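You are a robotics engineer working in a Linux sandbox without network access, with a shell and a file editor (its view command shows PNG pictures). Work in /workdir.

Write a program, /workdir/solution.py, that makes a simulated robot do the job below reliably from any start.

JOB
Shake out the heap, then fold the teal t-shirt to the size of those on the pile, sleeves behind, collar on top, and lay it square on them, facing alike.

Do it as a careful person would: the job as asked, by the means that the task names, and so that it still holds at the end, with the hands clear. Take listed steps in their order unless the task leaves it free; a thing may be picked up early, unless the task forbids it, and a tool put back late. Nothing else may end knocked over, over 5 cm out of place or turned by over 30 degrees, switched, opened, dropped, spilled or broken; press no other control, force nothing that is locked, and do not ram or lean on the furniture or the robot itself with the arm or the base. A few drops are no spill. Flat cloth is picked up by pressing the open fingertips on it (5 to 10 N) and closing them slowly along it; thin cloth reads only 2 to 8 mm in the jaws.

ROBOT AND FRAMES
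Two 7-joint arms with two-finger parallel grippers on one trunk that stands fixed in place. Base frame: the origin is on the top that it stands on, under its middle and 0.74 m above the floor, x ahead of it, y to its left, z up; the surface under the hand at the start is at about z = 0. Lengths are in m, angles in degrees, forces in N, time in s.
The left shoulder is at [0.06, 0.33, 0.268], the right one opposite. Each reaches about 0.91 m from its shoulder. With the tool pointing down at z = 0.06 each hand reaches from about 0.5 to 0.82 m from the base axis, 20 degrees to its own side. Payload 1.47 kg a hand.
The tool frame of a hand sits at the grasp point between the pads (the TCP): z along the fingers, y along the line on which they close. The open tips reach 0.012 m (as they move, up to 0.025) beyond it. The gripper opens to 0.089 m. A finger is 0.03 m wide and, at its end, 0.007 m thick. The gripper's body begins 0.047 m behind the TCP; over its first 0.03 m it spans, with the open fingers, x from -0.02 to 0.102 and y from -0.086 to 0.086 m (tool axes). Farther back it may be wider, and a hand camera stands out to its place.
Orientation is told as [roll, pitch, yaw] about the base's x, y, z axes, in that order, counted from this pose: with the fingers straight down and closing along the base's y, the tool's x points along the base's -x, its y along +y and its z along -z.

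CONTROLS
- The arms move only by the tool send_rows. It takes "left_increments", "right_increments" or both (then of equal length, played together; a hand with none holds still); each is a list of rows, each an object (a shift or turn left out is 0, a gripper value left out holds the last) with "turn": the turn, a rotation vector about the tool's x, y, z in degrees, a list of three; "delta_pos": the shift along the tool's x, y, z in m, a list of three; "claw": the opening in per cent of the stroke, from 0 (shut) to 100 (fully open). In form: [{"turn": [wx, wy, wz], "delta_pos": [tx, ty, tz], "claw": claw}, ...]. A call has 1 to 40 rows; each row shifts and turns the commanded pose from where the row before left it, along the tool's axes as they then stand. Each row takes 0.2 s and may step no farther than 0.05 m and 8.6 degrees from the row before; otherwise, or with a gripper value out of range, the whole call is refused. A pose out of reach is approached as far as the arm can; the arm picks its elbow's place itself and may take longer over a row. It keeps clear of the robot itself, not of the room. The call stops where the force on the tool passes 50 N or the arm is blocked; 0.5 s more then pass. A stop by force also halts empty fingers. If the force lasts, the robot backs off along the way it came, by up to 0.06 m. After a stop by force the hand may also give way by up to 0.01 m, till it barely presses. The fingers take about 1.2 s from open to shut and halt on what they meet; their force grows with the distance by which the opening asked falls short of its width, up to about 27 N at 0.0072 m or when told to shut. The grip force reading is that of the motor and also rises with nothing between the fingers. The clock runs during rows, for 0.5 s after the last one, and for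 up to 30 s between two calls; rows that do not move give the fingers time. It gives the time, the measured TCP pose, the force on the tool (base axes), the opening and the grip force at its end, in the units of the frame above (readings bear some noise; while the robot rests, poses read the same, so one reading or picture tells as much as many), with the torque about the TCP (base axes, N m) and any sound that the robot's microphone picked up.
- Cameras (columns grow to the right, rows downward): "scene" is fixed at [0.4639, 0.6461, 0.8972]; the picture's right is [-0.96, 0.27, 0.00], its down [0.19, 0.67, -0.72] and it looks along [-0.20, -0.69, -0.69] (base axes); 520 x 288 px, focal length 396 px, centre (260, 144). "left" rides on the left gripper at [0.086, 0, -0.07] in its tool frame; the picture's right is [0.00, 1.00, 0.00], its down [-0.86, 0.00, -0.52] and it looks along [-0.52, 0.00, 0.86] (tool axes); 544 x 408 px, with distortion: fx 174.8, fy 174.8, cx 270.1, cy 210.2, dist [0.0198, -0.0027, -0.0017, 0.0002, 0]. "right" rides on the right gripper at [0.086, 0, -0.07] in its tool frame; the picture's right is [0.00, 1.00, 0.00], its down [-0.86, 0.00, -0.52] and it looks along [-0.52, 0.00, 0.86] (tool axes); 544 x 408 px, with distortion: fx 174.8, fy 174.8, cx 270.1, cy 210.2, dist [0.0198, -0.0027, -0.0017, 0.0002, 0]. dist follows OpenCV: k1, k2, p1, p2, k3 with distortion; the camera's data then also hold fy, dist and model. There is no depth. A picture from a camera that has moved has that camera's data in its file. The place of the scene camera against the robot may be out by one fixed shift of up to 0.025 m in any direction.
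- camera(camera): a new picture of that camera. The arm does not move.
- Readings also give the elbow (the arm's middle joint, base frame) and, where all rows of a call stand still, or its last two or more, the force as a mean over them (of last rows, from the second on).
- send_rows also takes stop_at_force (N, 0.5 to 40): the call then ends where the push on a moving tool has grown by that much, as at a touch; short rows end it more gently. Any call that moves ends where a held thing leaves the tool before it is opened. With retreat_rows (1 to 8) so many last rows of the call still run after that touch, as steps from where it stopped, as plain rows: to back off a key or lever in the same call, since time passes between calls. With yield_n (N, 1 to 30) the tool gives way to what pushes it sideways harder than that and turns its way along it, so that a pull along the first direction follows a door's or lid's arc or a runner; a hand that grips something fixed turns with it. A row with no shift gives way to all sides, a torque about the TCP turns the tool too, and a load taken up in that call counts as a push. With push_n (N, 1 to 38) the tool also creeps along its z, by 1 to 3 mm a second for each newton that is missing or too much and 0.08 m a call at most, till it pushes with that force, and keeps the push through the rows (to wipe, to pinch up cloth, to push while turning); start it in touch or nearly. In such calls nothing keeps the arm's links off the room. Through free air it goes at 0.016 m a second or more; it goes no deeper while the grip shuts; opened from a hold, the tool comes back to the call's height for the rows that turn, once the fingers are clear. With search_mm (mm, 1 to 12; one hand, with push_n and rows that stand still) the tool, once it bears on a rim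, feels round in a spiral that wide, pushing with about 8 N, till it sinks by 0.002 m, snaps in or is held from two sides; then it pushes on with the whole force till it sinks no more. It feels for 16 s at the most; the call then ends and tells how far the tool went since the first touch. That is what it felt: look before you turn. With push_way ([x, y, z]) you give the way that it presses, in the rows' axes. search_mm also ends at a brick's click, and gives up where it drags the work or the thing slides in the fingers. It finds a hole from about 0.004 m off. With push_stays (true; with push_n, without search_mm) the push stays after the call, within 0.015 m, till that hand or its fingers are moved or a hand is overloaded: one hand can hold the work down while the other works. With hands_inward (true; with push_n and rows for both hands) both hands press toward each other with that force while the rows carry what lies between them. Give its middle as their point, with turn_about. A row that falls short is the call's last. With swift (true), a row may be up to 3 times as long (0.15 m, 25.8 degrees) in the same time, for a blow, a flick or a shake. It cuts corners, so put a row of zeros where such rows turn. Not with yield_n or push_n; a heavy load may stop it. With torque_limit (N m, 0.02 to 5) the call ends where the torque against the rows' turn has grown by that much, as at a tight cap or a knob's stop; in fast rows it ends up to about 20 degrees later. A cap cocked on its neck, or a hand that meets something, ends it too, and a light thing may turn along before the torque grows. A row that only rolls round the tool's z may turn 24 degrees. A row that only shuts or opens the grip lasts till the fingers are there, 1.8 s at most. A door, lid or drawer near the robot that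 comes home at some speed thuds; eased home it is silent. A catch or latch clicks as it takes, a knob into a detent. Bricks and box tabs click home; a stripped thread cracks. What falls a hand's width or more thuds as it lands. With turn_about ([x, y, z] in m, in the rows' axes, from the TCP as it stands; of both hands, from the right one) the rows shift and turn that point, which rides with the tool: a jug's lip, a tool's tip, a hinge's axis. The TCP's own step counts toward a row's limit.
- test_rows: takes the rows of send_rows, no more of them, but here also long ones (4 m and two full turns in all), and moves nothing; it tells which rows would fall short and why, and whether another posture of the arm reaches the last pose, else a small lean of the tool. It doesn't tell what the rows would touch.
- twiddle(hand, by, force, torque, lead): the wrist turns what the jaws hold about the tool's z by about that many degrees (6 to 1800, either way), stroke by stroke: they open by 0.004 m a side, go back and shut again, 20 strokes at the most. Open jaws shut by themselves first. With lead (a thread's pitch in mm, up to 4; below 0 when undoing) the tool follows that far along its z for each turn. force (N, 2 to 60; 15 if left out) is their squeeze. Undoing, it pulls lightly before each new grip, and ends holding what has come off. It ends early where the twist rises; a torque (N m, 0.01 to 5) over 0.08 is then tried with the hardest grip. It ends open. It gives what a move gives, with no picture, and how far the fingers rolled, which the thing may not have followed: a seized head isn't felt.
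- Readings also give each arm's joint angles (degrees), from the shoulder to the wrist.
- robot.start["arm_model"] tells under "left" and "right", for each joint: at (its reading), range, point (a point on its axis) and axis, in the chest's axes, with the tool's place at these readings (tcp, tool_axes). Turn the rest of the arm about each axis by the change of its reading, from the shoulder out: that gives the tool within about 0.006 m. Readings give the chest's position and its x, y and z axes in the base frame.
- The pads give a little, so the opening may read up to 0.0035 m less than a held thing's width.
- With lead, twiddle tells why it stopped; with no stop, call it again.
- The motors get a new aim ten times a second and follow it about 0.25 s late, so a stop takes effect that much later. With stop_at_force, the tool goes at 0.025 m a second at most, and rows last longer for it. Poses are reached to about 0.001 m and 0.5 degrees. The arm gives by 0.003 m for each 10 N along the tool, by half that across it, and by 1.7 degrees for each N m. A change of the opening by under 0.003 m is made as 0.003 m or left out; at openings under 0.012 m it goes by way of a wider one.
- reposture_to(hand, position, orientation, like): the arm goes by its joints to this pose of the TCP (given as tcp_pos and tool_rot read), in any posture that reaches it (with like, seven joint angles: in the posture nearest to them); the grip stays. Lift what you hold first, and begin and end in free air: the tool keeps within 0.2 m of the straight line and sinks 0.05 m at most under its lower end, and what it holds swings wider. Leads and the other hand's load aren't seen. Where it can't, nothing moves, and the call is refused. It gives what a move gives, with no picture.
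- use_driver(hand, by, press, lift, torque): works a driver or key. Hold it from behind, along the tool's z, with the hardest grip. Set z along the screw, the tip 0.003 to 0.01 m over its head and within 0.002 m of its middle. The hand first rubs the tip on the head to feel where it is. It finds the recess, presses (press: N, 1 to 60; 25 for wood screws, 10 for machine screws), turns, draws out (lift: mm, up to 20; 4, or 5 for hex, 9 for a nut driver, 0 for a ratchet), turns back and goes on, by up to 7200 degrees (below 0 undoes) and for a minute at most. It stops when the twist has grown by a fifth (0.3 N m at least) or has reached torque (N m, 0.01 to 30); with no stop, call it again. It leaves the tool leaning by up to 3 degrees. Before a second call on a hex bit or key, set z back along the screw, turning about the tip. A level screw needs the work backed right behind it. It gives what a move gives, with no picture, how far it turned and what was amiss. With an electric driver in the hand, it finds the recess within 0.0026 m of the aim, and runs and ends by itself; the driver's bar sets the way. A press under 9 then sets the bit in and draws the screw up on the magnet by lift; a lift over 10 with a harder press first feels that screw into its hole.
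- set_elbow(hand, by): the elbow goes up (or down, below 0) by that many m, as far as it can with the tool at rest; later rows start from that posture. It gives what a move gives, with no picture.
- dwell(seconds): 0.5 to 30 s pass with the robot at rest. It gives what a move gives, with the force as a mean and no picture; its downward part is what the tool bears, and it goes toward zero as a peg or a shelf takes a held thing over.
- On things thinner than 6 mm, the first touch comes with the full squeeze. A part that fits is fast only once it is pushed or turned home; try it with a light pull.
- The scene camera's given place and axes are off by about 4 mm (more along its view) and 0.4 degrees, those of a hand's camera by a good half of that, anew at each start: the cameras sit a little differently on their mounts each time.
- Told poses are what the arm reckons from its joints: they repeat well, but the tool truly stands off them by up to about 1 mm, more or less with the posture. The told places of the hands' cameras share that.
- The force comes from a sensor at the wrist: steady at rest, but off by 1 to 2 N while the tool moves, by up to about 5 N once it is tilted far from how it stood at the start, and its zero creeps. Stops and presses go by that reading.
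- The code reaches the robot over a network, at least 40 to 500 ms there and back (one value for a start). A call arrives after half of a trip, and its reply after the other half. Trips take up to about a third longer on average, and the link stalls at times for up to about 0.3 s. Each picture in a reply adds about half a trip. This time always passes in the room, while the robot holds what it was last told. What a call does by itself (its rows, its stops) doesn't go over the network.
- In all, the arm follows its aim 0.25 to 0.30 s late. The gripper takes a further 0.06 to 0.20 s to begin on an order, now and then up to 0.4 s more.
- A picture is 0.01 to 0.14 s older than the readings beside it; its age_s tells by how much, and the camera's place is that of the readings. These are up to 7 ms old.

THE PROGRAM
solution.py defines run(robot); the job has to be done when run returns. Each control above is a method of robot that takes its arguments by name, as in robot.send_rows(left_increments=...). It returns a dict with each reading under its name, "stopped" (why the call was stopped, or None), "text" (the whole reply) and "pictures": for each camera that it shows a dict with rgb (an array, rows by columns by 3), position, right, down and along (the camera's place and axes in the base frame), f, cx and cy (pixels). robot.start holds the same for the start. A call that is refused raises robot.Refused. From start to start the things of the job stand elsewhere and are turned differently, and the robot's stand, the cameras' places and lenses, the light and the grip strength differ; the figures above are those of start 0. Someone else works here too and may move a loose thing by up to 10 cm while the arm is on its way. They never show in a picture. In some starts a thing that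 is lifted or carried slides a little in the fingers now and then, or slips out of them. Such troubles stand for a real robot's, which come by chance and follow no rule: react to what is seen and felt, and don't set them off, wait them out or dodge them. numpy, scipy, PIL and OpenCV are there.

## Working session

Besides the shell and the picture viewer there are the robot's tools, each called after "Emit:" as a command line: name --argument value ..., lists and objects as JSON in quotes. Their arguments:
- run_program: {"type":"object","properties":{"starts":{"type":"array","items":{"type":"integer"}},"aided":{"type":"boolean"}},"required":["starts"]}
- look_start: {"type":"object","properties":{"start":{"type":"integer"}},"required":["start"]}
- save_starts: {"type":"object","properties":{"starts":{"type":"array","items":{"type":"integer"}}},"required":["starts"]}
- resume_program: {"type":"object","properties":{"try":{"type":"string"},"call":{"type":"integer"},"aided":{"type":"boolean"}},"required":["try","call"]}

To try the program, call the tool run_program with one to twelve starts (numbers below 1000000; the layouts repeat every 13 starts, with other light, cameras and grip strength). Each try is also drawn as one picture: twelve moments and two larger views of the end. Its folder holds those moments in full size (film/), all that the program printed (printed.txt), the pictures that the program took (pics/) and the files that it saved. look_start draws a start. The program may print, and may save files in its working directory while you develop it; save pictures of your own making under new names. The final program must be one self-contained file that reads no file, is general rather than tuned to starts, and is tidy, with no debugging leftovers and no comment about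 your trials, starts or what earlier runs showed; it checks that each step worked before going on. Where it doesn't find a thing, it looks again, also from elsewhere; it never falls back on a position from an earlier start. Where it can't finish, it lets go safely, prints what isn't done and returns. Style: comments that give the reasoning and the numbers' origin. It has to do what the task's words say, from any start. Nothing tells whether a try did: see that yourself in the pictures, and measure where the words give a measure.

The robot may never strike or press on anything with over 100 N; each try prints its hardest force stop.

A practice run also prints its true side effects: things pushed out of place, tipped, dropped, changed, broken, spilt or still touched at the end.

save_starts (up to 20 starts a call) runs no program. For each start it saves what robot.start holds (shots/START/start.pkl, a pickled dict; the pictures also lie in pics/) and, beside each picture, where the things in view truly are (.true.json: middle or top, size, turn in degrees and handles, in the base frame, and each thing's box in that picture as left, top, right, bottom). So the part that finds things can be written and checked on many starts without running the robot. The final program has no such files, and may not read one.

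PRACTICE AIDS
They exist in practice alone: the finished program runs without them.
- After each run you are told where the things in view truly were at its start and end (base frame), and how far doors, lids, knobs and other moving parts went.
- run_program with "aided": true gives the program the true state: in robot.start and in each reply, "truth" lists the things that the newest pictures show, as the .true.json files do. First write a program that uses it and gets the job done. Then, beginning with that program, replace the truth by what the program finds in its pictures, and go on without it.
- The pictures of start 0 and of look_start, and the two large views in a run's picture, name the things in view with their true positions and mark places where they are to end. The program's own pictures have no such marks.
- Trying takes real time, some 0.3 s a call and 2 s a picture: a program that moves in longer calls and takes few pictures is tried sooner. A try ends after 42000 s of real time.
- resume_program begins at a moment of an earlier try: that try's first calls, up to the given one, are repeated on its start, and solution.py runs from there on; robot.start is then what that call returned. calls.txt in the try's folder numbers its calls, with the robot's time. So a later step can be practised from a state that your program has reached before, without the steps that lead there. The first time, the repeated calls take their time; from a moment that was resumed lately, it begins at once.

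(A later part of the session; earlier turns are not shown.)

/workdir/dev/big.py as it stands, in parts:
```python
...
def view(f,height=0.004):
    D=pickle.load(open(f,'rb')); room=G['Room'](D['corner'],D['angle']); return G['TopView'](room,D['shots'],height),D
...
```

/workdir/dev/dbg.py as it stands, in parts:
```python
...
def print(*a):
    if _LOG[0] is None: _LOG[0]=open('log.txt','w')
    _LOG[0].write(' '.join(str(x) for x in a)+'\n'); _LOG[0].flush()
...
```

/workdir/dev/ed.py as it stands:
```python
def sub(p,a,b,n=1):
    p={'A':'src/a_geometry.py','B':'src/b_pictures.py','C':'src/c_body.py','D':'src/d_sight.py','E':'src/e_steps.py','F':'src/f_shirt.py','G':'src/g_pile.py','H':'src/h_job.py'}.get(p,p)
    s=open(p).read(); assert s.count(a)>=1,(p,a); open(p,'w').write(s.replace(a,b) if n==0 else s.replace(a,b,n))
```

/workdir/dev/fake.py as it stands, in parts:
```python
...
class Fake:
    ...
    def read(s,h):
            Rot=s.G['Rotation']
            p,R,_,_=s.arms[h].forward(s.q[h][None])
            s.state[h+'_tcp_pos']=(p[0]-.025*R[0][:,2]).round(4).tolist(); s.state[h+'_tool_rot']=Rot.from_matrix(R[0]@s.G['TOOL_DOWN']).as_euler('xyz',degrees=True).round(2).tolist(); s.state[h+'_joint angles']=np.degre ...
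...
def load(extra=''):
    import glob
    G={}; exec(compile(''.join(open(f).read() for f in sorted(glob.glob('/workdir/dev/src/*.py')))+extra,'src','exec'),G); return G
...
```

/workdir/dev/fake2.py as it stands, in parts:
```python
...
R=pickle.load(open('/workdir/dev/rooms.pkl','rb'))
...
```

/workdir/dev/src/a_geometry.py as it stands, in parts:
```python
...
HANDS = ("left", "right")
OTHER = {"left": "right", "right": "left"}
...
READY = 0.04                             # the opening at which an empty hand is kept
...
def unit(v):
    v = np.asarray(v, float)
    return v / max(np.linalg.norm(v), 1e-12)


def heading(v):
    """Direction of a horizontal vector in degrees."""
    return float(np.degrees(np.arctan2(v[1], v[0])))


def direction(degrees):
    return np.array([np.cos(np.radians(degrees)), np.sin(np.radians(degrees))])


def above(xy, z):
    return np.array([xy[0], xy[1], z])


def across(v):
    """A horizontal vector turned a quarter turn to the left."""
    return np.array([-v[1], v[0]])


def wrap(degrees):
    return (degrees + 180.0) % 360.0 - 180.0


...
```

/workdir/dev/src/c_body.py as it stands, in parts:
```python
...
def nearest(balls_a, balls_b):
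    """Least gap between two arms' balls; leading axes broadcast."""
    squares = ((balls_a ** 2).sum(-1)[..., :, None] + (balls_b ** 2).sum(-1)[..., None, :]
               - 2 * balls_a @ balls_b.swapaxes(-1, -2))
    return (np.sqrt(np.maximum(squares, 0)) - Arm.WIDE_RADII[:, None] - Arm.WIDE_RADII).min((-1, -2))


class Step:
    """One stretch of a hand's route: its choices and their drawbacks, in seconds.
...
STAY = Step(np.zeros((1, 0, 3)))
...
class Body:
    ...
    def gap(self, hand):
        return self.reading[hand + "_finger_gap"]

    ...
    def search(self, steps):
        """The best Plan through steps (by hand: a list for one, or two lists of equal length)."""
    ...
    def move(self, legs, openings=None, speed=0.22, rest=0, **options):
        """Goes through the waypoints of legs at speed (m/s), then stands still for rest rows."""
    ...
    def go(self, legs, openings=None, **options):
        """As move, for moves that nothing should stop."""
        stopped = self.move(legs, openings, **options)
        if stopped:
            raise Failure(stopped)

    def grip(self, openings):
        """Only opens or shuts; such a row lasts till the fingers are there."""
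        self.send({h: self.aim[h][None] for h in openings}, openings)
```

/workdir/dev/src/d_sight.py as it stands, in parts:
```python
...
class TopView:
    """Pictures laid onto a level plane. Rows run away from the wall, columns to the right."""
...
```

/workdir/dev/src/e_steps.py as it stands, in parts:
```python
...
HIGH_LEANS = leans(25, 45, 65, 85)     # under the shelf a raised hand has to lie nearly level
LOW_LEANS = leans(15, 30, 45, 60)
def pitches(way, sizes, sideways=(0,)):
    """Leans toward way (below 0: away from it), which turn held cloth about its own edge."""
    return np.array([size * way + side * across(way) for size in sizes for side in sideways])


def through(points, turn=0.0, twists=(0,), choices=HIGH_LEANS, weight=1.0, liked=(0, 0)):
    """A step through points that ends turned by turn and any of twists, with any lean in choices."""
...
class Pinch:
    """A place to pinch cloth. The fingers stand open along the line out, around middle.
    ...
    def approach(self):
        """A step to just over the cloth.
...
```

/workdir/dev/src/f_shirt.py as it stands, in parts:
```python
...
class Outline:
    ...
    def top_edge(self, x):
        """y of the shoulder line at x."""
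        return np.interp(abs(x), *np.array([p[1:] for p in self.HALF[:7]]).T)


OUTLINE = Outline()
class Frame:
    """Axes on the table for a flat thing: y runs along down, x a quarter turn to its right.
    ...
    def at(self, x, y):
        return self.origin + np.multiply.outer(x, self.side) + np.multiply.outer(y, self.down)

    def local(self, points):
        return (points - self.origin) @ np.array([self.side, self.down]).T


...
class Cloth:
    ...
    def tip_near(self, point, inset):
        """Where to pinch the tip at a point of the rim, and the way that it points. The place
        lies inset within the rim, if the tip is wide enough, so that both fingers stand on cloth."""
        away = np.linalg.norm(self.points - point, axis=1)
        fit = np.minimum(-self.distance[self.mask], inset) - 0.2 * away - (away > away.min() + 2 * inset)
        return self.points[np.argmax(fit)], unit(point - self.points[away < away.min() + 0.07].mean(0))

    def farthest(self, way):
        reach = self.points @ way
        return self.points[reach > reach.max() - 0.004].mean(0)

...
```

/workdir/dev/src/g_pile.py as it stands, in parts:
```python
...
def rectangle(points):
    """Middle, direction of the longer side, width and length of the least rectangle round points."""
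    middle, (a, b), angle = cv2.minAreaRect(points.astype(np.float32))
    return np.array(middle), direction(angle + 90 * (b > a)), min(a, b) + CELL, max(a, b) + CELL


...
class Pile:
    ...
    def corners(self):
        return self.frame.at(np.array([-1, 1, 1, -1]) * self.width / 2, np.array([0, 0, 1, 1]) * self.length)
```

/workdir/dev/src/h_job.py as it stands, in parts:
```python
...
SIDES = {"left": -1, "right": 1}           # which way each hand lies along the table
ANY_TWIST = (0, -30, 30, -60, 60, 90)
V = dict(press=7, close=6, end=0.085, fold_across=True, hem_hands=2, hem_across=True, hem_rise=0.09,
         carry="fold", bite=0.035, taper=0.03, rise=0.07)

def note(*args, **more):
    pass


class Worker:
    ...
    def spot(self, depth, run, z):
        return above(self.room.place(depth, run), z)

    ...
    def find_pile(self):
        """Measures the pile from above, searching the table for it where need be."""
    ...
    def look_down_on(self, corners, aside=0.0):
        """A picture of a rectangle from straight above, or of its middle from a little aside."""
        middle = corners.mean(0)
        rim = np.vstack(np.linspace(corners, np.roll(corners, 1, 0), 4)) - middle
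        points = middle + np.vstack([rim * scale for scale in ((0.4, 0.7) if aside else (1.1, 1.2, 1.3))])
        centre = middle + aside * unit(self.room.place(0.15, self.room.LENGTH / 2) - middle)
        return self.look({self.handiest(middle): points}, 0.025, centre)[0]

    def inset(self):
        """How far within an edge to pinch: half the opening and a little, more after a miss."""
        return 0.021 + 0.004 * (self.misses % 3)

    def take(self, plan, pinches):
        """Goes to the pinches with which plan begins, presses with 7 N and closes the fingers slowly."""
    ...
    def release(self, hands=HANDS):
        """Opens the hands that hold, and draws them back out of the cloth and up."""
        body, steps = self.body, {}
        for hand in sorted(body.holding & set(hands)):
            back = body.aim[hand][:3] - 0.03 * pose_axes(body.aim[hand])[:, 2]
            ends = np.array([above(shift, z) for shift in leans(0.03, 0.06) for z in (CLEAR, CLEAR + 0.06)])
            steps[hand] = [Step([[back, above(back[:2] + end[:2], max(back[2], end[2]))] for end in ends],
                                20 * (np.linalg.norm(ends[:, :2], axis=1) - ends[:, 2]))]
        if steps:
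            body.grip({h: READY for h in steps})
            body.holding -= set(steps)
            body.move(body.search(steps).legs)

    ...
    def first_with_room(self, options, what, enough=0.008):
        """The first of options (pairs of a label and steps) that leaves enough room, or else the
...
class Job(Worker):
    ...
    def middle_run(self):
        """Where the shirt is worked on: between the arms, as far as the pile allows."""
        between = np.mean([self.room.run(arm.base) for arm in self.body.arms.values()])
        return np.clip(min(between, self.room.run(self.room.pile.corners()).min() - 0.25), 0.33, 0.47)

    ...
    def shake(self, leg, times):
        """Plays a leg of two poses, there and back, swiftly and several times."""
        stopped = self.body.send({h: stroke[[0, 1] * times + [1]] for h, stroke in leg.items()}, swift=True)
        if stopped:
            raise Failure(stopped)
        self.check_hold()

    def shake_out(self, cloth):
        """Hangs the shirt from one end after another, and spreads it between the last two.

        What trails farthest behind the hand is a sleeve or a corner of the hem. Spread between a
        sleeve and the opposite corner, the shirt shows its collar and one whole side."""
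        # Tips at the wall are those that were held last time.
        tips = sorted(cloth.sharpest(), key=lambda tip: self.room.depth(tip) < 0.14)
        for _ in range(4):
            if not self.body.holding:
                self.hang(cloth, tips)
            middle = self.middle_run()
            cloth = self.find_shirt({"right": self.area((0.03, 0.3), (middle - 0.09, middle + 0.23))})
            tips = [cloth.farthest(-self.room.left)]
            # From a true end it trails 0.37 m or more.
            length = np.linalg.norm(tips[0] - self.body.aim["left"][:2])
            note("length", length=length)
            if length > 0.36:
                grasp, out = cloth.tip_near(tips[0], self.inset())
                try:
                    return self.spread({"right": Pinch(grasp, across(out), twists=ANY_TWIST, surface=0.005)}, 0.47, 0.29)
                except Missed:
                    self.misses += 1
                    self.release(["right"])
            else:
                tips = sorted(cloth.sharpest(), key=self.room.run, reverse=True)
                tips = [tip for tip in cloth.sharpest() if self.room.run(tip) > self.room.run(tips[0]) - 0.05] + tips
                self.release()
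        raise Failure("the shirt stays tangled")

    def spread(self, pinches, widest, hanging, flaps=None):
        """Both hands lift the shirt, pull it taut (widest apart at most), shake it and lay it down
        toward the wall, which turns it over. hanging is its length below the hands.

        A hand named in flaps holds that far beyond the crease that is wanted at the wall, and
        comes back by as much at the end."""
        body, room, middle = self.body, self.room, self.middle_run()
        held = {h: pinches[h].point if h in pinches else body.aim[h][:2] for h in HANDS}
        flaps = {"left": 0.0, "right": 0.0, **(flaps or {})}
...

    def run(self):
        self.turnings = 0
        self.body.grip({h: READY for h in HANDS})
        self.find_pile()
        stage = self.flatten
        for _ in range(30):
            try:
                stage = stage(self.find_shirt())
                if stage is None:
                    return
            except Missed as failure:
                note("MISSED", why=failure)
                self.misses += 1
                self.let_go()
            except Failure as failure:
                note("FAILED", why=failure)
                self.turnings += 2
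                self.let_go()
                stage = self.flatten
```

View /workdir/dev/m.png

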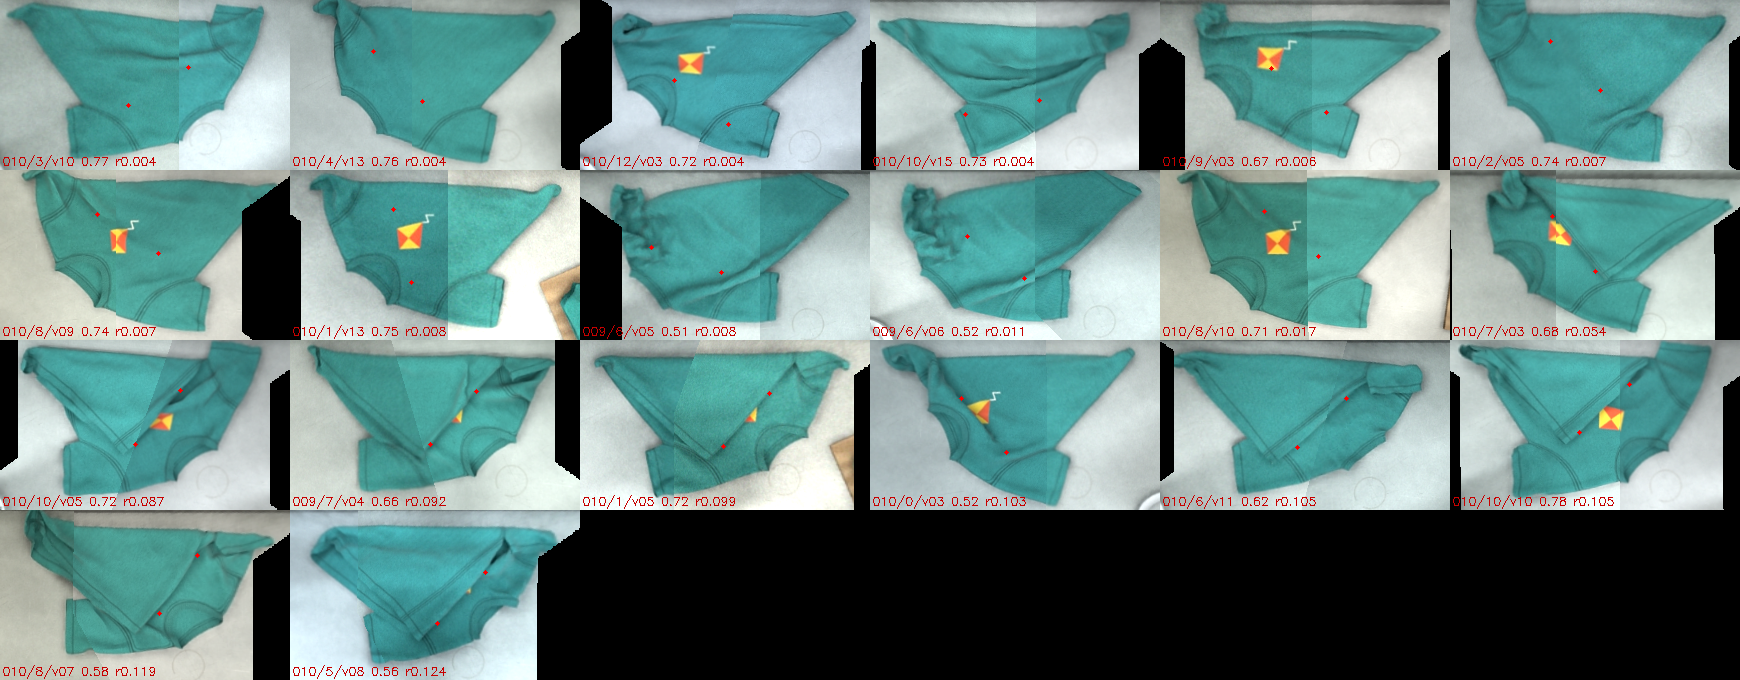

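```bash
cd /workdir/dev; mkdir -p old/c6; cp src/*.py dbg.py fake.py dry*.py old/c6/ 2>/dev/null; cat all.sh; ls *.py | tr '\n' ' '; cat dry.py 2>/dev/null | head -120; grep -h "match" ../runs/010*/log.txt | grep -E "s0\.[5-9]" | sed 's/.*cloth=//; s/match=([^)]*)//' | head -50 | paste - - | cut -c1-150
```

```text
#!/bin/bash
cd /workdir/dev; export OMP_NUM_THREADS=1 OPENBLAS_NUM_THREADS=1
python3 fake2.py 0 1 2 3 4 5 6 > /tmp/a.txt 2>&1 & python3 fake2.py 7 8 9 10 11 12 > /tmp/b.txt 2>&1; wait; cat /tmp/a.txt /tmp/b.txt | cut -c1-${W:-260}
big.py common.py crop.py dbg.py e1.py e2.py e3.py e4.py e5.py e6.py ed.py fake.py fake2.py flap.py flap2.py harness.py lib0.py mkh.py mont.py mt.py o1.py odd.py ph.py pin.py sm.py st.py start9.py t1.py t10.py t11.py t12.py t2.py t3.py t4.py t5.py t6.py t7.py t8.py t9.py tf.py tf2.py var1.py viz.py vs.py why.py A0.081 print1  -45.9 side1 s0.52 0.17 0.81 0.93 0.93 0.00	A0.095 print0  -85.2 side1 s0.66 0.89 0.94 0.64 0.84 0.64
A0.088 print1  41.6 side-1 s0.72 0.78 0.99 0.91 0.72 0.00	A0.089 print1  -41.5 side1 s0.75 0.98 1.00 0.90 0.65 0.01
A0.092 print1  36.4 side-1 s0.72 0.86 0.94 0.86 0.56 0.00	A0.095 print1  36.7 side-1 s0.78 0.88 0.99 0.89 0.73 0.03
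A0.084 print0  77.6 side-1 s0.54 0.25 0.93 0.84 0.86 0.47	A0.084 print0  77.6 side-1 s0.54 0.25 0.93 0.84 0.86 0.47
A0.072 print0  53.4 side-1 s0.73 0.93 0.97 0.91 0.94 0.08	A0.081 print1  -46.8 side1 s0.72 0.93 0.99 0.88 0.64 0.05
A0.102 print0  -95.7 side1 s0.68 0.81 0.90 0.67 0.96 0.89	A0.057 print0  -32.0 side1 s0.54 0.93 0.55 0.73 0.00 0.00
A0.099 print0  -42.1 side1 s0.74 0.91 0.97 0.80 0.68 0.08	A0.110 print1  -91.8 side1 s0.75 0.87 0.99 0.72 0.93 0.89
A0.104 print0  -97.0 side1 s0.55 0.91 0.97 0.15 0.84 0.93	A0.095 print0  38.1 side-1 s0.77 0.93 0.93 0.87 0.80 0.05
A0.081 print1  34.1 side-1 s0.52 0.87 0.93 0.70 0.15 0.00	A0.092 print0  -45.4 side1 s0.76 0.95 0.98 0.89 0.86 0.12
A0.087 print0  41.7 side-1 s0.56 0.63 0.94 0.79 0.09 0.00	A0.070 print0  -49.0 side1 s0.50 0.73 0.99 0.61 0.00 0.00
A0.086 print0  39.0 side-1 s0.62 0.84 0.89 0.93 0.19 0.00	A0.090 print1  84.6 side-1 s0.60 0.91 0.99 0.79 0.52 0.18
A0.087 print1  -50.4 side1 s0.68 0.92 0.99 0.84 0.46 0.01	A0.086 print0  -89.5 side1 s0.57 0.87 0.62 0.76 0.52 0.10
A0.086 print0  29.0 side-1 s0.58 0.73 1.00 0.86 0.13 0.00	A0.093 print1  -43.8 side1 s0.71 0.95 0.99 0.73 0.88 0.02
A0.100 print0  -90.0 side1 s0.70 0.93 0.98 0.64 0.87 0.66	A0.078 print1  -50.5 side1 s0.67 0.96 0.90 0.85 0.35 0.01
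A0.106 print0  -93.1 side1 s0.66 0.91 0.88 0.63 0.79 0.71	
```

```bash
cd /workdir/dev; cat fake2.py; cat ed.py; cat sm.py
```

```text
"""dry run of the whole job: kinematics + a paper-folding stand-in for the cloth"""
import sys,os,fake,pickle,time,glob,json,numpy as np,cv2
R=pickle.load(open('/workdir/dev/rooms.pkl','rb'))
PILES=pickle.load(open('/workdir/dev/piles.pkl','rb'))
def dry(i,variant={},verbose=False,shift=(0,0),mirror=int(os.environ.get('M',0)),face=int(os.environ.get('FACE',0))):
    os.makedirs('/tmp/fk',exist_ok=True); os.chdir('/tmp/fk'); t0=time.process_time()
    G=fake.load(''.join(open('/workdir/dev/'+f).read() for f in ['dbg.py','why.py'])); log=[]; G['print']=lambda *a:log.append(' '.join(map(str,a)))
    G.setdefault('V',{}).update(variant); r=fake.Fake(i,G); room=G['Room'](R[i]['corner'],R[i]['angle']); P=room.place; F=G['Frame']; d=G['direction']
    c,yaw=PILES[i]; c=np.add(c,shift); pf=F(c,-d(yaw+90)); box=lambda f,w,l,y=0:f.at(np.array([-1,1,1,-1])*w/2,np.array([-1,-1,1,1])*l/2+y)
    H=np.array([p[1:] for p in G['Outline'].HALF]); full=np.vstack([H,(H*[-1,1])[::-1]])
    st={'poly':[np.array([c[:2] for c in [t for t in R[i]['T'].values() if t['name']=='teal t-shirt'][0]['corners']])],'sides':0}
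    def render(p):
        im=np.full(p['rgb'].shape,150,np.uint8)
        def paint(poly,z,col):
            dense=np.concatenate([np.linspace(poly[k-1],poly[k],8) for k in range(len(poly))]); u,v,_=G['project'](p,np.column_stack([dense,np.full(len(dense),z)]))
            if ((np.column_stack([dense,np.full(len(dense),z)])-p['position'])@p['along']).min()>0.03: cv2.fillPoly(im,[np.clip(np.stack([u,v],1),-3000,3000).round().astype(np.int32)],col)
        paint(box(pf,.224,.27),.008,(150,110,70))
        for poly in st['poly']: paint(poly,.003,(35,125,115))
        if st.get('print') is not None: paint(box(F(st['print'],[1,0]),.04,.04),.003,(240,150,30))
        for z in (.012,.025,.038): paint(box(pf,.186,.222),z,(35,125,115))
        paint(box(pf,.045,.045,.025),.05 if st['poly'] else .07,(240,150,30))
        return im
    r.render=render; L=G['Logged'](r); note=G['note']
    def hook(tag,**kw):
        b=L.job.body
        mid=L.job.middle_run() if L.job.room.pile else 0
        if tag=='trailed': st['poly']=[np.array([P(p[0],p[1]+mid-.39) for p in[(.14,.1),(.08,.4),(.16,.53),(.22,.4)]])]; st['n']=0; st['print']=None
        if tag=='spread':
            m=mirror or (1 if i%2 else -1); a,e=(b.aim[h][:2] for h in (('left','right') if m==1 else ('right','left')))
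            st['n']+=1; up=(st['n']+face)%2
            if st['n']==1:
                A,E=np.array([-.225*m,.11]),np.array([.14*m,.405]); f=F([0,0],[0,1]); ang=G['heading'](e-a)-G['heading'](f.at(*E)-f.at(*A)); f=F([0,0],d(90+ang)); f=F((a+e)/2-f.at(*(A+E)/2),f.down)
                pts=np.vstack([H[:11]*[m,1],(H[:7]*[-m,1])[::-1]])
            else:
                dn=-room.left*m; f=F(a-.046*dn-.094*room.ahead,dn); pts=full.copy(); pts[:,0]=m*np.maximum(m*pts[:,0],-.094)
            st['poly']=[f.at(*pts.T)]; st['f']=f; st['print']=f.at(0,.135) if up else None
        if tag=='folded a side': st['poly']=[st['f'].at(np.clip(full[:,0],-.094,.09),full[:,1])]
        if tag=='folded the hem': st['poly']=[st['f'].at(np.clip(full[:,0],-.094,.09),np.minimum(full[:,1],.225))]
        if tag=='on pile': st['poly']=[]
        if tag=='FAILED': raise SystemExit(str(kw['why']))
        kw.pop('view',None) if tag!='bad pile' else 0; note(tag,**kw)
    G['note']=hook
    try: L.job=G['Job'](L); L.job.run(); res='ok'
    except (G['Failure'],SystemExit) as f: res='FAIL '+str(f)
    plans=[l.split('what=')[1].replace('margin=','').replace('cost=','').split(' cpu')[0].split() for l in log if l.startswith('    plan')]
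    print(i,res,'t',L.clock,'rep',getattr(r,'reposts',0),'cpu',round(time.process_time()-t0),' '.join('%s:%d/%d'%((p[0] if len(p[0])>3 else p[1])[:4],float(p[-2])*1000,float(p[-1])) for p in plans),flush=True)
    if verbose: print('\n'.join(log))
    elif res!='ok': print('\n'.join([l for l in log if 'WHY' in l][-2:])[:700])
if __name__=='__main__':
    var=eval('dict(%s)'%os.environ.get('V',''))
    D={'VARIANTS':{}}
    if os.environ.get('VF'): exec(open(os.environ['VF']).read(),D)
    for i in map(int,sys.argv[1:]): dry(i,{**var,**D['VARIANTS'].get(i,{})},os.environ.get('VERB'))
def sub(p,a,b,n=1):
    p={'A':'src/a_geometry.py','B':'src/b_pictures.py','C':'src/c_body.py','D':'src/d_sight.py','E':'src/e_steps.py','F':'src/f_shirt.py','G':'src/g_pile.py','H':'src/h_job.py'}.get(p,p)
    s=open(p).read(); assert s.count(a)>=1,(p,a); open(p,'w').write(s.replace(a,b) if n==0 else s.replace(a,b,n))
"""sm.py NNN : one-line story of each run"""
import sys,glob,re
for f in sorted(glob.glob('/workdir/runs/%s*/log.txt'%sys.argv[1]),key=lambda f:int(f.split('start')[1].split('/')[0])):
    o=[]; L=open(f).read().split('\n'); real=0;t=0
    for l in L:
        s=l.strip()
        if s.startswith('['):
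            real=re.search(r'real=(\d+)',s).group(1); t=re.search(r't=(\d+)',s).group(1)
            if 'STOP' in s and 'force on' not in s: o.append('STOP(%s)'%s.split('STOP')[1][:45])
            if '##' in s: o.append('##'+s.split('##')[1][:30])
        elif s.startswith('length'): o.append('L'+s.split('=')[1][1:4])
        elif s.startswith('match'): m=re.search(r'A0(\.\d+) print(\d).* s0(\.\d+)',s); o.append('M%s/%s%s'%(m[1],m[3],'p'*int(m[2])))
        elif s.startswith('stretched'): o.append('S'+s.split('=')[1][1:4])
        elif s.startswith(('folded','on pile')): o.append(s.split('|')[0].replace('folded ','').split('->')[0].strip().upper())
        elif s.startswith('measure'): o.append('[%s]'%'x'.join(re.findall(r'=0(\.\d+)',s)))
        elif s.startswith(('MISSED','FAILED','END','CRASH','REFUSED','no pile')): o.append(s.replace('why=the ','')[:60])
    print(f.split('/')[-2][9:],'t',t,'real',real,':',' '.join(o))
```

```bash
cd /workdir/dev; python3 - <<'EOF'
from ed import sub
s=open('src/h_job.py').read()
a=s.index('    def spread(self, pinches'); b=s.index('    def run(self):')
new='''    def spread(self, pinches, widest, hanging, lay, turns=None):
        """Both hands lift the shirt, pull it taut (widest apart at most), shake it and lay it down.

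        hanging is its length below the hands; turns gives a hand a turn of its own on the way."""
        body, room, middle = self.body, self.room, self.middle_run()
        held = {h: pinches[h].point if h in pinches else body.aim[h][:2] for h in HANDS}
        width = min(widest, np.linalg.norm(held["left"] - held["right"]))
        turns = {h: wrap(heading(room.left) - heading(held["left"] - held["right"]) + (turns or {}).get(h, 0))
                 for h in HANDS}
        twists, high = (-35, 0, 35), hanging + 0.05

        def place(hand, width, depth, z):
            return self.spot(depth, middle + SIDES[hand] * width / 2, z)

        def laying(hand, width, depth):
            top = place(hand, width, depth, high)
            *ways, last = ([place(hand, width, *point) for point in stretch] for stretch in lay.way(hand, depth))
            return ([Step([[top]]), Step([[place(hand, width, depth - 0.06, high - 0.02), top]])]
                    + [through(way, turns[hand], twists, HIGH_LEANS, 0.7) for way in ways]
                    + [through(last, turns[hand], (-20, 0, 20), LOW_LEANS, 4, lay.pitch * room.ahead)])

        def lifting(hand, depth):
            top = place(hand, width, depth, high)
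            return [pinches[hand].approach() if hand in pinches else STAY,
                    through([above(0.6 * held[hand] + 0.4 * top[:2], 0.2)], 0.4 * turns[hand], twists, HIGH_LEANS, 0.3),
                    through([top], turns[hand], twists, HIGH_LEANS, 0.5)] + laying(hand, max(width, widest - 0.04), depth)

        # The hanging shirt has to stay in front of an arm that stands between the hands.
        limit = min(room.depth(arm.base) - 0.085 + (abs(room.run(arm.base) - middle) > 0.2) for arm in body.arms.values())
        depths = min(limit, lay.start) - np.array([0, 0.025, 0.055, 0.1])
        depth, plan = self.first_with_room(((d, {h: lifting(h, d) for h in HANDS}) for d in depths),
                                           "spreading the shirt", 0.005)
        self.take(plan, pinches)
        self.carry(plan.legs[1:3], speed=0.3)
        for apart in np.arange(widest, width + 0.005, -0.03):
            plan = body.search({h: [Step([[place(h, apart, depth, high)]])] for h in HANDS})
            if plan.margin >= body.LEAST_MARGIN:
                body.move(plan.legs, speed=0.025, stop_at_force=2.5)
                break
        width = np.linalg.norm((body.aim["left"] - body.aim["right"])[:2]) - V["ease"]
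        note("stretched", width=width, photos=len(pinches) == 2)
        _, plan = self.first_with_room(((w, {h: laying(h, w, depth) for h in HANDS}) for w in (width, width - 0.03)),
                                       "laying the shirt down", body.LEAST_MARGIN)
        body.go(plan.legs[:1])
        self.shake(plan.legs[1], 2)
        if V.get("photos") and len(plan.legs) > 5:
            self.carry(plan.legs[2:4], speed=lay.speed)
            note("doubling", photos=True)
            self.carry(plan.legs[4:], speed=lay.speed)
        else:
            self.carry(plan.legs[2:], speed=lay.speed)
        note("spread", photos=len(pinches) == 2, lay=type(lay).__name__)
        self.release()

    # ---- laying it flat

    def flatten(self, cloth):
        """Takes the shirt, however it lies, one step nearer to lying flat, face up.

        Hung from one shoulder and the hem's corner below it, the shirt has no part that could
        droop, so it is laid down flat, turned over, with the held sleeve on top."""
        match = cloth.match()
        frame, side, parts = match.frame, match.side, match.parts
        note("match", cloth=cloth, match=match)
        face_up = cloth.print is not None and np.linalg.norm(frame.local(cloth.print) - [0, OUTLINE.PRINT]) < 0.05
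        clear = match.score > 0.48 and parts["collar"] + parts["sleeve"] > 1.05 and cloth.print is None
        self.turnings += 1
        if not (cloth.area > 0.062 and (clear or face_up and match.score > 0.42)) or self.turnings > 5:
            self.turnings = 0
            self.shake_out(cloth)
            return self.flatten
        if face_up and min(parts["shoulder"], parts["side"], parts["hem"]) > 0.55:
            return self.fold_sides(cloth, match)
        # The shoulder is taken so far out that the sleeve does not come to cover the print.
        x, out = 0.125, side * frame.side
        corner = cloth.nearest(frame.at(side * (OUTLINE.HALF_WIDTH + 0.03), OUTLINE.LENGTH + 0.04))
        # Where the hem lies folded over on top, the fingers catch that flap, which runs mirrored.
        crease = cloth.flap_on_top(match)
        down = frame.down if crease is None else mirrored(frame.down, crease)
        note("flap", top=crease is not None)
        at_hem = self.hand_at_hem(frame)
        self.spread({at_hem: Pinch(cloth.tip_near(corner, self.inset() - 0.003)[0], across(down), twists=(0, -20, 20, -40, 40), surface=0.005),
                     OTHER[at_hem]: self.shoulder_pinch(cloth, match, x)},
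                    0.37, 0.235 + x, TurnOver(0.235 + x), {at_hem: heading(frame.down) - heading(down)})
        return self.flatten

    def hand_at_hem(self, frame):
        return "left" if frame.down @ self.room.left > 0 else "right"

    def shoulder_pinch(self, cloth, match, x):
        frame = match.frame
        edge = cloth.edge(frame.at(match.side * x, OUTLINE.top_edge(x)), -frame.down, 0.025)
        return Pinch(edge + (self.inset() + 0.003) * frame.down, frame.side, twists=(0, -15, 15))

    # ---- folding

    def fold_sides(self, cloth, match):
        """Lifts the flat shirt by both ends of the near crease, and lays it down on both its sides."""
        frame, out = match.frame, match.side * match.frame.side
        at_hem = self.hand_at_hem(frame)
        # The creases run together a little toward the hem, which must not show at the end.
        half = {OTHER[at_hem]: self.room.pile.width / 2, at_hem: self.room.pile.width / 2 - V["taper"]}
        seam = cloth.edge(frame.at(match.side * OUTLINE.HALF_WIDTH, OUTLINE.LENGTH - 0.05), out, 0.03)
        hem = cloth.edge(seam - (OUTLINE.HALF_WIDTH - half[at_hem]) * out + 0.05 * frame.down, frame.down, 0.04)
        self.spread({at_hem: Pinch(hem - self.inset() * frame.down, out, twists=(0, -15, 15)),
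                     OTHER[at_hem]: self.shoulder_pinch(cloth, match, half[OTHER[at_hem]])},
                    0.38, 0.235 + max(half.values()), DoubleBack(half))
        self.down = self.room.left * -SIDES[at_hem]
        return self.fold_hem

    def measure(self, cloth):
        """Frame, width and length of the shirt with both its sides folded."""
        middle, along, width, length = rectangle(cloth.points)
        if abs(along @ self.down) < 0.7:
            along, width, length = across(along), length, width
        self.down = along * np.sign(along @ self.down)
        note("measure", width=width, length=length, fill=cloth.area / width / length)
        return Frame(middle - self.down * length / 2, self.down), width, length

    def fold_hem(self, cloth):
        """Folds the lower half under."""
        frame, width, length = self.measure(cloth)
        if width > 0.27 or length < 0.38 or cloth.print is None:
            return self.flatten(cloth)
        size, opening = self.room.pile.length, V["opening"]
        if V["carry"] != "ridge":
            def tuck(x):
                pinch = Pinch(frame.at(x, size + 0.005), frame.down, 0.04, twists=(0, -15, 15), surface=0.006)
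                def to(back, z, weight, liked=0):
                    return through([above(pinch.point - back * frame.down, z)], 0, (0, -15, 15),
                                   pitches(frame.down, range(-45, 46, 15), (-20, 0, 20)), weight, liked * frame.down)
                return pinch, [pinch.approach(), to(0.04, 0.12, 1), to(0.19, 0.205, 1), to(0.02, 0.022, 3, -30)]
            pair = [tuck(side * (width / 2 - 0.025)) for side in (-1, 1)]
            try:
                pinches, plan = self.first_with_room((({h: t[0] for h, t in zip(HANDS, order)}, {h: t[1] for h, t in zip(HANDS, order)})
                                                      for order in (pair, pair[::-1])), "the hem", 1)
            except Failure:
                pass
            else:
                self.take(plan, pinches)
                self.carry(plan.legs[1:3], speed=0.15)
                note("hem up", photos=True)
                self.carry(plan.legs[3:], speed=0.12)
                note("folded the hem", photos=True)
                self.release()
                return self.stack
        pile = self.find_pile()
        pinch = Pinch(frame.at(0, size + 0.005), frame.down, opening, surface=0.006)
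        self.to_pile([(pinch, frame.down, size - opening / 2, 0, pile.frame.at(0, size - opening / 2), pile.frame.down)])

    # ---- onto the pile

    def stack(self, cloth):
        """Lifts the packet by one edge and lays it on the pile."""
        frame, width, length = self.measure(cloth)
        if length > 0.36:
            return self.fold_hem(cloth)
        pile, bite = self.find_pile(), V["bite"]

        def option(out, size, onward):
            """out leads from the packet's middle to the edge that is held, onward from the pile's."""
            edge = cloth.edge(frame.at(0, length / 2) + size / 2 * out, out)
            opening = bite + (0.012 if self.misses % 2 == 0 else -0.008)
            pinch = Pinch(edge + (opening / 2 - bite) * out, out, opening, one_sided=True, surface=0.012)
            return pinch, out, size - bite, 0.5, pile.middle + (size / 2 - bite) * onward, onward

        edges = [(frame.down, length, pile.frame.down)] + [(side * frame.side, width, side * pile.frame.side) for side in (-1, 1)]
        try:
            self.to_pile([option(*e) for e in (edges[:1] if V["carry"] == "fold" else edges[1:])])
        except Failure:
            if self.body.holding:
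                raise
            self.to_pile([option(*e) for e in edges])

    def to_pile(self, ways):
        top = self.room.pile.top + 0.008

        def to(points, z, turn, way, weight, liked=0):
            return through([above(p, z) for p in points], turn, (0,), pitches(way, range(-45, 46, 15), (-8, 0, 8)),
                           weight, liked * way)

        def option(hand, pinch, out, hanging, peel, end, onward):
            turn = wrap(heading(onward) - heading(out))
            high = top + hanging + 0.05
            start, over = pinch.point - peel * hanging * out, end - (hanging + 0.01) * onward
            # The way to the pile leads round the arm's own base.
            base = self.body.arms[hand].base
            away = np.linspace(start, over, 5)[1:-1] - base
            via = base + away * np.maximum(1, 0.25 / np.linalg.norm(away, axis=1))[:, None]
            return (hand, pinch), {hand: [
                pinch.approach(), to([pinch.point - 0.6 * peel * hanging * out], 0.5 * hanging, 0, out, 0.5),
                to([start], high, 0, out, 0.5), to(via[:2], high, turn / 2, direction(heading(out) + turn / 2), 0.5),
                to([via[2], over], high, turn, onward, 0.5),
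                to([end - (hanging + V["drag"]) * onward], high - 0.035, turn, onward, 0.5),
                to([end], top + 0.025, turn, onward, 3, -V["pitch"])]}

        (hand, pinch), plan = self.first_with_room((option(h, *way) for way in ways for h in HANDS), "carrying the folded shirt", 1)
        self.take(plan, {hand: pinch})
        note("packet pinched", photos=True)
        self.carry(plan.legs[1:2], speed=0.12)
        note("packet half", photos=True)
        self.carry(plan.legs[2:3], speed=0.15)
        note("packet up", photos=True)
        self.carry(plan.legs[3:5], speed=0.2, rest=3)
        note("over pile", photos=True)
        self.carry(plan.legs[5:], speed=0.1)
        note("on pile", photos=True)
        self.release()
        note("released", photos=True)
        note("end", view=TopView(self.room, [self.look_down_on(self.room.pile.corners())], 0.06))

'''
open('src/h_job.py','w').write(s[:a]+new+s[b:])
sub('H','''V = dict(press=7, close=6, end=0.085, fold_across=True, hem_hands=2, hem_across=True, hem_rise=0.09,
         carry="fold", bite=0.035, taper=0.03, rise=0.07)''','''V = dict(press=8, close=6, carry="ridge", opening=0.06, bite=0.035, taper=0.008, ease=0.015, lead=0.0, over=0.02,
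         low=0.06, centre=0.2, drag=0.0, pitch=30)''')
sub('H','surface=0.005)}, 0.47, 0.29)','surface=0.005)}, 0.47, 0.3, TurnOver(0.29))')
sub('H','''            body.grip({h: READY for h in steps})
            body.holding -= set(steps)
            body.move(body.search(steps).legs)''','''            # Fingers that opened wide at once would shove the cloth.
            body.grip({h: min(READY, body.gap(h) + 0.018) for h in steps})
            body.holding -= set(steps)
            body.move(body.search(steps).legs)
            body.grip({h: READY for h in steps})''')
open('src/e_steps.py','a').write('''

class TurnOver:
    """Lays a hanging shirt down toward the wall, which turns it over.

    start is the depth at which the hands begin, pitch how far the fingers should point toward
    the wall at the end, and way gives the stretches of a hand's way as depths and heights."""

    END, pitch, speed = 0.06, 0, 0.18

    def __init__(self, hanging):
        self.hanging, self.start = hanging, self.END + hanging + 0.01

    def way(self, hand, start):
        # The hands go a little farther than they sink, which draws the cloth smooth.
        touch = min(self.hanging - 0.09, start - self.END - 0.04)
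        return [[(self.END + z + 0.015, z) for z in (touch, 0.11)], [(self.END, 0.012)]]


class DoubleBack:
    """Lays down the lower side of a shirt that hangs from its other crease, doubles back, and lays
    the rest on top. The side that hangs from the hands comes to lie beneath as well."""

    GRIP = 0.015      # so much of the crease is within the jaws
    pitch, speed = 35, 0.12

    def __init__(self, half_widths):
        self.half, self.CENTRE = half_widths, V["centre"]
        self.start = self.CENTRE + 0.09

    def way(self, hand, start):
        half = self.half[hand]
        far, near, height = self.CENTRE - half + V["lead"], self.CENTRE + half - self.GRIP, 2 * half - self.GRIP
        return [[(far + 0.13, height + 0.13)], [(far - V["over"], height - V["over"])],
                [(near - 0.03 - V["low"], 0.045)], [(near, 0.015)]]
''')
sub('A','def wrap(degrees):','''def mirrored(vectors, line):
    """Horizontal vectors mirrored in the line along a unit vector."""
    return 2 * np.multiply.outer(vectors @ line, line) - vectors


def wrap(degrees):''')
sub('F','    def farthest(self, way):','''    def nearest(self, point):
        return self.points[np.argmin(np.linalg.norm(self.points - point, axis=1))]

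    def farthest(self, way):''')
open('src/f_shirt.py','a').write('''
    def flap_on_top(self, match):
        """The direction of the crease, where the shirt is folded from the matched corner of its
        hem to the other sleeve and the hem's part lies on top; else None."""
        frame, side = match.frame, match.side
        if self.view.at(self.mask, frame.at(-side * 0.06, 0.37)):
            return None
        tip, armpit = self.farthest(unit(frame.down + 0.7 * side * frame.side)), frame.at(-side * 0.158, 0.15)
        beyond = side * across(unit(tip - armpit))
        first, second = (self.edge(armpit + share * (tip - armpit), beyond, 0.08) for share in (0.2, 0.75))
        crease = unit(second - first)
        # The flap's side seam then casts a thin shadow, which is sought within 0.04 m of its place.
        shifts, along = np.arange(-0.04, 0.041, 0.002), np.linspace(0, 1, 30)
        x = -side * (OUTLINE.HALF_WIDTH + shifts[:, None, None] * (1 - along) + shifts[:, None] * along)
        light = np.log(self.view.rgb[..., 1] + 5.0)
        before, on, after = (self.view.at(light, first + mirrored(frame.at(x + off, 0.23 + 0.14 * along) - first, crease))
                             for off in (-0.005, 0, 0.005))
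        # It darkens the cloth by 5 to 12 per cent; smooth cloth varies by under 2.
        return crease if np.percentile((before + after) / 2 - on, 30, axis=-1).max() > 0.035 else None
''')
sub('fake2.py',"            st['poly']=[f.at(*pts.T)]; st['f']=f;","""            if kw['lay']=='DoubleBack': f=F(a-.046*dn+.08*room.ahead,dn); pts[:,0]=np.clip(pts[:,0],-.094,.094); up=1
            st['poly']=[f.at(*pts.T)]; st['f']=f;""")
sub('fake2.py',"f=F(a-.046*dn-.094*room.ahead,dn); pts=full.copy(); pts[:,0]=m*np.maximum(m*pts[:,0],-.094)","f=F(a-.055*dn-.113*room.ahead,dn); pts=full.copy(); pts[:,0]=m*np.maximum(m*pts[:,0],-.125)")
EOF
W=330 ./all.sh
```

```text
0 ok t 162.2 rep 33 cpu 14 lift:23/5 spre:12/13 layi:12/8 spre:6/17 layi:6/11 spre:7/22 layi:7/8 spre:19/23 layi:19/11 carr:-1534/5018 carr:15/14
1 ok t 178.4 rep 41 cpu 15 lift:30/8 spre:16/8 layi:16/5 spre:16/24 layi:16/8 spre:13/15 layi:14/6 spre:14/14 layi:13/7 carr:26/10 carr:16/7
2 ok t 159.7 rep 31 cpu 13 lift:22/8 spre:9/14 layi:9/10 spre:8/17 layi:8/9 spre:23/20 layi:28/7 spre:27/21 layi:30/10 carr:-125/759 carr:15/11
3 ok t 156.8 rep 31 cpu 13 lift:11/17 spre:15/15 layi:15/8 spre:5/17 layi:5/12 spre:7/22 layi:7/8 spre:19/23 layi:19/11 carr:-1465/3104 carr:25/4
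4 FAIL the arms have no room for carrying the folded shirt t 133.3 rep 27 cpu 14 lift:22/5 spre:12/14 layi:12/9 spre:4/19 spre:10/18 layi:7/9 spre:7/23 layi:7/8 spre:25/25 layi:26/11 carr:-1193/2375 carr:-5/133
  WHY -1.193 left post[6] -0.027 at 34/35 d0.47 r0.98 z0.08 yaw290 lean[-37. -32.] q[90, 97, 39, -16, -1, 73, 185]
      left lim[3] -0.033 at 34/35 d0.47 r0.98 z0.08 yaw290 lean[-37. -32.] q[90, 97, 39, -16, -1, 73, 185]
      left elbow[0] -0.099 at 34/35 d0.47 r0.98 z0.08 yaw290 lean[-37. -32.] q[90, 97, 39, -16, -1, 73, 185]
      left other[13] -0.089 at 33/35 d0.45 r0.97 z0.11 yaw290 lean[-37. -32.] q[81, 81, 39, 25, 1, 47, 187]
      left nimble[0] 0.005 at 33/35 d0.45 r0.97 z0.11 yaw290 lean[-37. -32.] q[81, 81, 39, 25, 1, 47, 187]
      left short[0] -1.352 at 28/35 d0.32 r0.92 z0.24 yaw290 lean[-37. -32.] q[61, 61, 41, 31, 5, 54, 184]
  WHY -0.005 right shelf[7] 0.002 at 7/38 d0.20
5 FAIL the arms have no room for carrying the folded shirt t 153.2 rep 41 cpu 19 lift:25/11 spre:3/20 spre:3/20 spre:3/21 spre:3/21 layi:3/15 spre:6/19 layi:6/8 spre:6/14 layi:6/8 spre:29/12 layi:28/7 carr:-48/161 carr:-22/240
  WHY -0.048 
  WHY -0.022 right side[6] -0.008 at 26/37 d0.19 r0.86 z0.30 yaw-101 lean[0. 0.] q[1, -38, 27, 129, 16, 85, -57]
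      right shelf[8] -0.024 at 21/37 d0.19 r0.74 z0.30 yaw-73 lean[-16. -10.] q[8, 6, 42, 94, 1, 100, -57]
6 ok t 163.4 rep 34 cpu 14 lift:15/10 spre:5/20 layi:3/9 spre:6/22 layi:6/9 spre:13/27 layi:13/8 spre:21/25 layi:26/12 carr:-857/2527 carr:25/7
7 ok t 170.8 rep 41 cpu 21 lift:25/11 spre:4/15 spre:4/15 spre:4/16 spre:4/16 layi:4/12 spre:16/19 layi:16/7 spre:4/17 spre:16/15 layi:16/6 spre:25/13 layi:25/6 carr:4/28 carr:22/7
8 ok t 169.6 rep 39 cpu 14 lift:30/6 spre:17/12 layi:17/6 spre:9/13 layi:9/8 spre:28/19 layi:28/6 spre:27/18 layi:27/9 carr:19/9 carr:24/8
9 ok t 150.3 rep 28 cpu 16 lift:20/10 spre:5/23 spre:5/22 spre:5/22 spre:5/22 layi:5/14 spre:5/19 layi:5/11 spre:14/22 layi:14/7 spre:24/25 layi:25/11 carr:4/21 carr:25/6
10 ok t 158.7 rep 31 cpu 14 lift:14/11 spre:16/16 layi:21/9 spre:6/19 layi:6/9 spre:10/25 layi:13/7 spre:27/21 layi:27/10 carr:-58/478 carr:18/8
11 ok t 176.1 rep 39 cpu 14 lift:17/11 spre:12/18 layi:12/11 spre:6/22 layi:5/9 spre:14/27 layi:14/8 spre:23/26 layi:23/12 carr:-1289/3238 carr:19/5
12 ok t 162.2 rep 30 cpu 13 lift:22/11 spre:7/22 layi:7/13 spre:6/20 layi:6/8 spre:15/22 layi:15/7 spre:9/23 layi:10/12 carr:3/17 carr:24/5
```

```bash
cd /workdir/dev; python3 - <<'EOF'
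import pickle,fake,numpy as np
G=fake.load(); R=pickle.load(open('rooms.pkl','rb')); P=pickle.load(open('piles.pkl','rb'))
for i in range(13):
    r=G['Room'](R[i]['corner'],R[i]['angle']); c,yaw=P[i]; t=lambda p:'(%.2f %.2f)'%(r.depth(np.array(p)),r.run(np.array(p)))
    print(i,'pile',t(c),'collar dir vs wall %.0f'%G['wrap'](yaw+90-r.angle),'L',t([.06,.33]),'R',t([.06,-.33]),'post',t([0,0]),'dL %.2f dR %.2f'%(np.linalg.norm(np.subtract(c,[.06,.33])),np.linalg.norm(np.subtract(c,[.06,-.33]))))
EOF
V="carry='fold'" W=400 ./all.sh | grep -v "^ " | sed 's/lift.*layi:[0-9/]*//'
```

```text
0 pile (0.40 0.97) collar dir vs wall -12 L (0.50 0.07) R (0.39 0.73) post (0.50 0.41) dL 0.90 dR 0.25
1 pile (0.32 0.79) collar dir vs wall 24 L (0.47 0.41) R (0.50 1.07) post (0.54 0.74) dL 0.40 dR 0.34
2 pile (0.34 0.92) collar dir vs wall 2 L (0.44 0.06) R (0.44 0.72) post (0.50 0.39) dL 0.86 dR 0.22
3 pile (0.44 0.93) collar dir vs wall -2 L (0.39 0.08) R (0.51 0.73) post (0.51 0.39) dL 0.86 dR 0.22
4 pile (0.40 0.95) collar dir vs wall 23 L (0.47 0.07) R (0.38 0.73) post (0.49 0.41) dL 0.88 dR 0.22
5 pile (0.31 0.86) collar dir vs wall 1 L (0.52 0.45) R (0.38 1.10) post (0.51 0.79) dL 0.45 dR 0.25
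6 pile (0.25 0.93) collar dir vs wall -10 L (0.36 0.07) R (0.49 0.72) post (0.48 0.38) dL 0.87 dR 0.32
7 pile (0.25 0.86) collar dir vs wall 27 L (0.49 0.41) R (0.46 1.07) post (0.54 0.74) dL 0.51 dR 0.29
8 pile (0.24 0.86) collar dir vs wall -7 L (0.49 0.12) R (0.46 0.78) post (0.54 0.45) dL 0.78 dR 0.24
9 pile (0.23 0.82) collar dir vs wall 16 L (0.39 0.07) R (0.46 0.73) post (0.48 0.39) dL 0.76 dR 0.25
10 pile (0.24 0.85) collar dir vs wall -16 L (0.38 0.06) R (0.52 0.71) post (0.51 0.37) dL 0.80 dR 0.31
11 pile (0.33 0.90) collar dir vs wall 4 L (0.49 0.04) R (0.37 0.69) post (0.49 0.37) dL 0.87 dR 0.21
12 pile (0.23 0.86) collar dir vs wall 30 L (0.39 0.07) R (0.48 0.72) post (0.50 0.38) dL 0.81 dR 0.29
0 ok t 179.7 rep 35 cpu 15  hem:16/18 hem:16/14 carr:-1481/3585 carr:16/12
1 ok t 190.7 rep 40 cpu 14  hem:4/22 hem:-72/395 carr:6/9 carr:6/11
2 ok t 178.3 rep 32 cpu 13  hem:10/19 hem:4/20 carr:-103/726 carr:17/10
3 ok t 181.7 rep 38 cpu 15  hem:15/19 hem:20/14 carr:-899/2501 carr:27/4
4 ok t 186.5 rep 39 cpu 16  hem:15/19 hem:21/17 carr:-1221/2565 carr:7/27
5 ok t 208.2 rep 55 cpu 22  hem:2/22 hem:5/34 carr:-49/160 carr:-17/239 carr:-49/160 carr:-17/239 carr:-10/117 carr:25/8 carr:-23/147 carr:-45/408
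6 ok t 184.2 rep 42 cpu 16  hem:-2/119 hem:4/22 carr:-784/1823 carr:25/6
7 ok t 187.2 rep 42 cpu 21  hem:2/20 hem:-6/140 carr:16/11 carr:21/7
8 ok t 193.2 rep 45 cpu 15  hem:13/18 hem:19/17 carr:15/8 carr:17/8
9 ok t 178.1 rep 35 cpu 18  hem:16/19 hem:19/18 carr:13/14 carr:27/6
10 ok t 178.7 rep 36 cpu 15  hem:23/15 hem:3/21 carr:14/13 carr:24/7
11 ok t 197.0 rep 45 cpu 15  hem:4/23 hem:4/18 carr:-1243/3060 carr:13/6
12 ok t 188.2 rep 35 cpu 14  hem:11/20 hem:18/19 carr:14/13 carr:20/7
```

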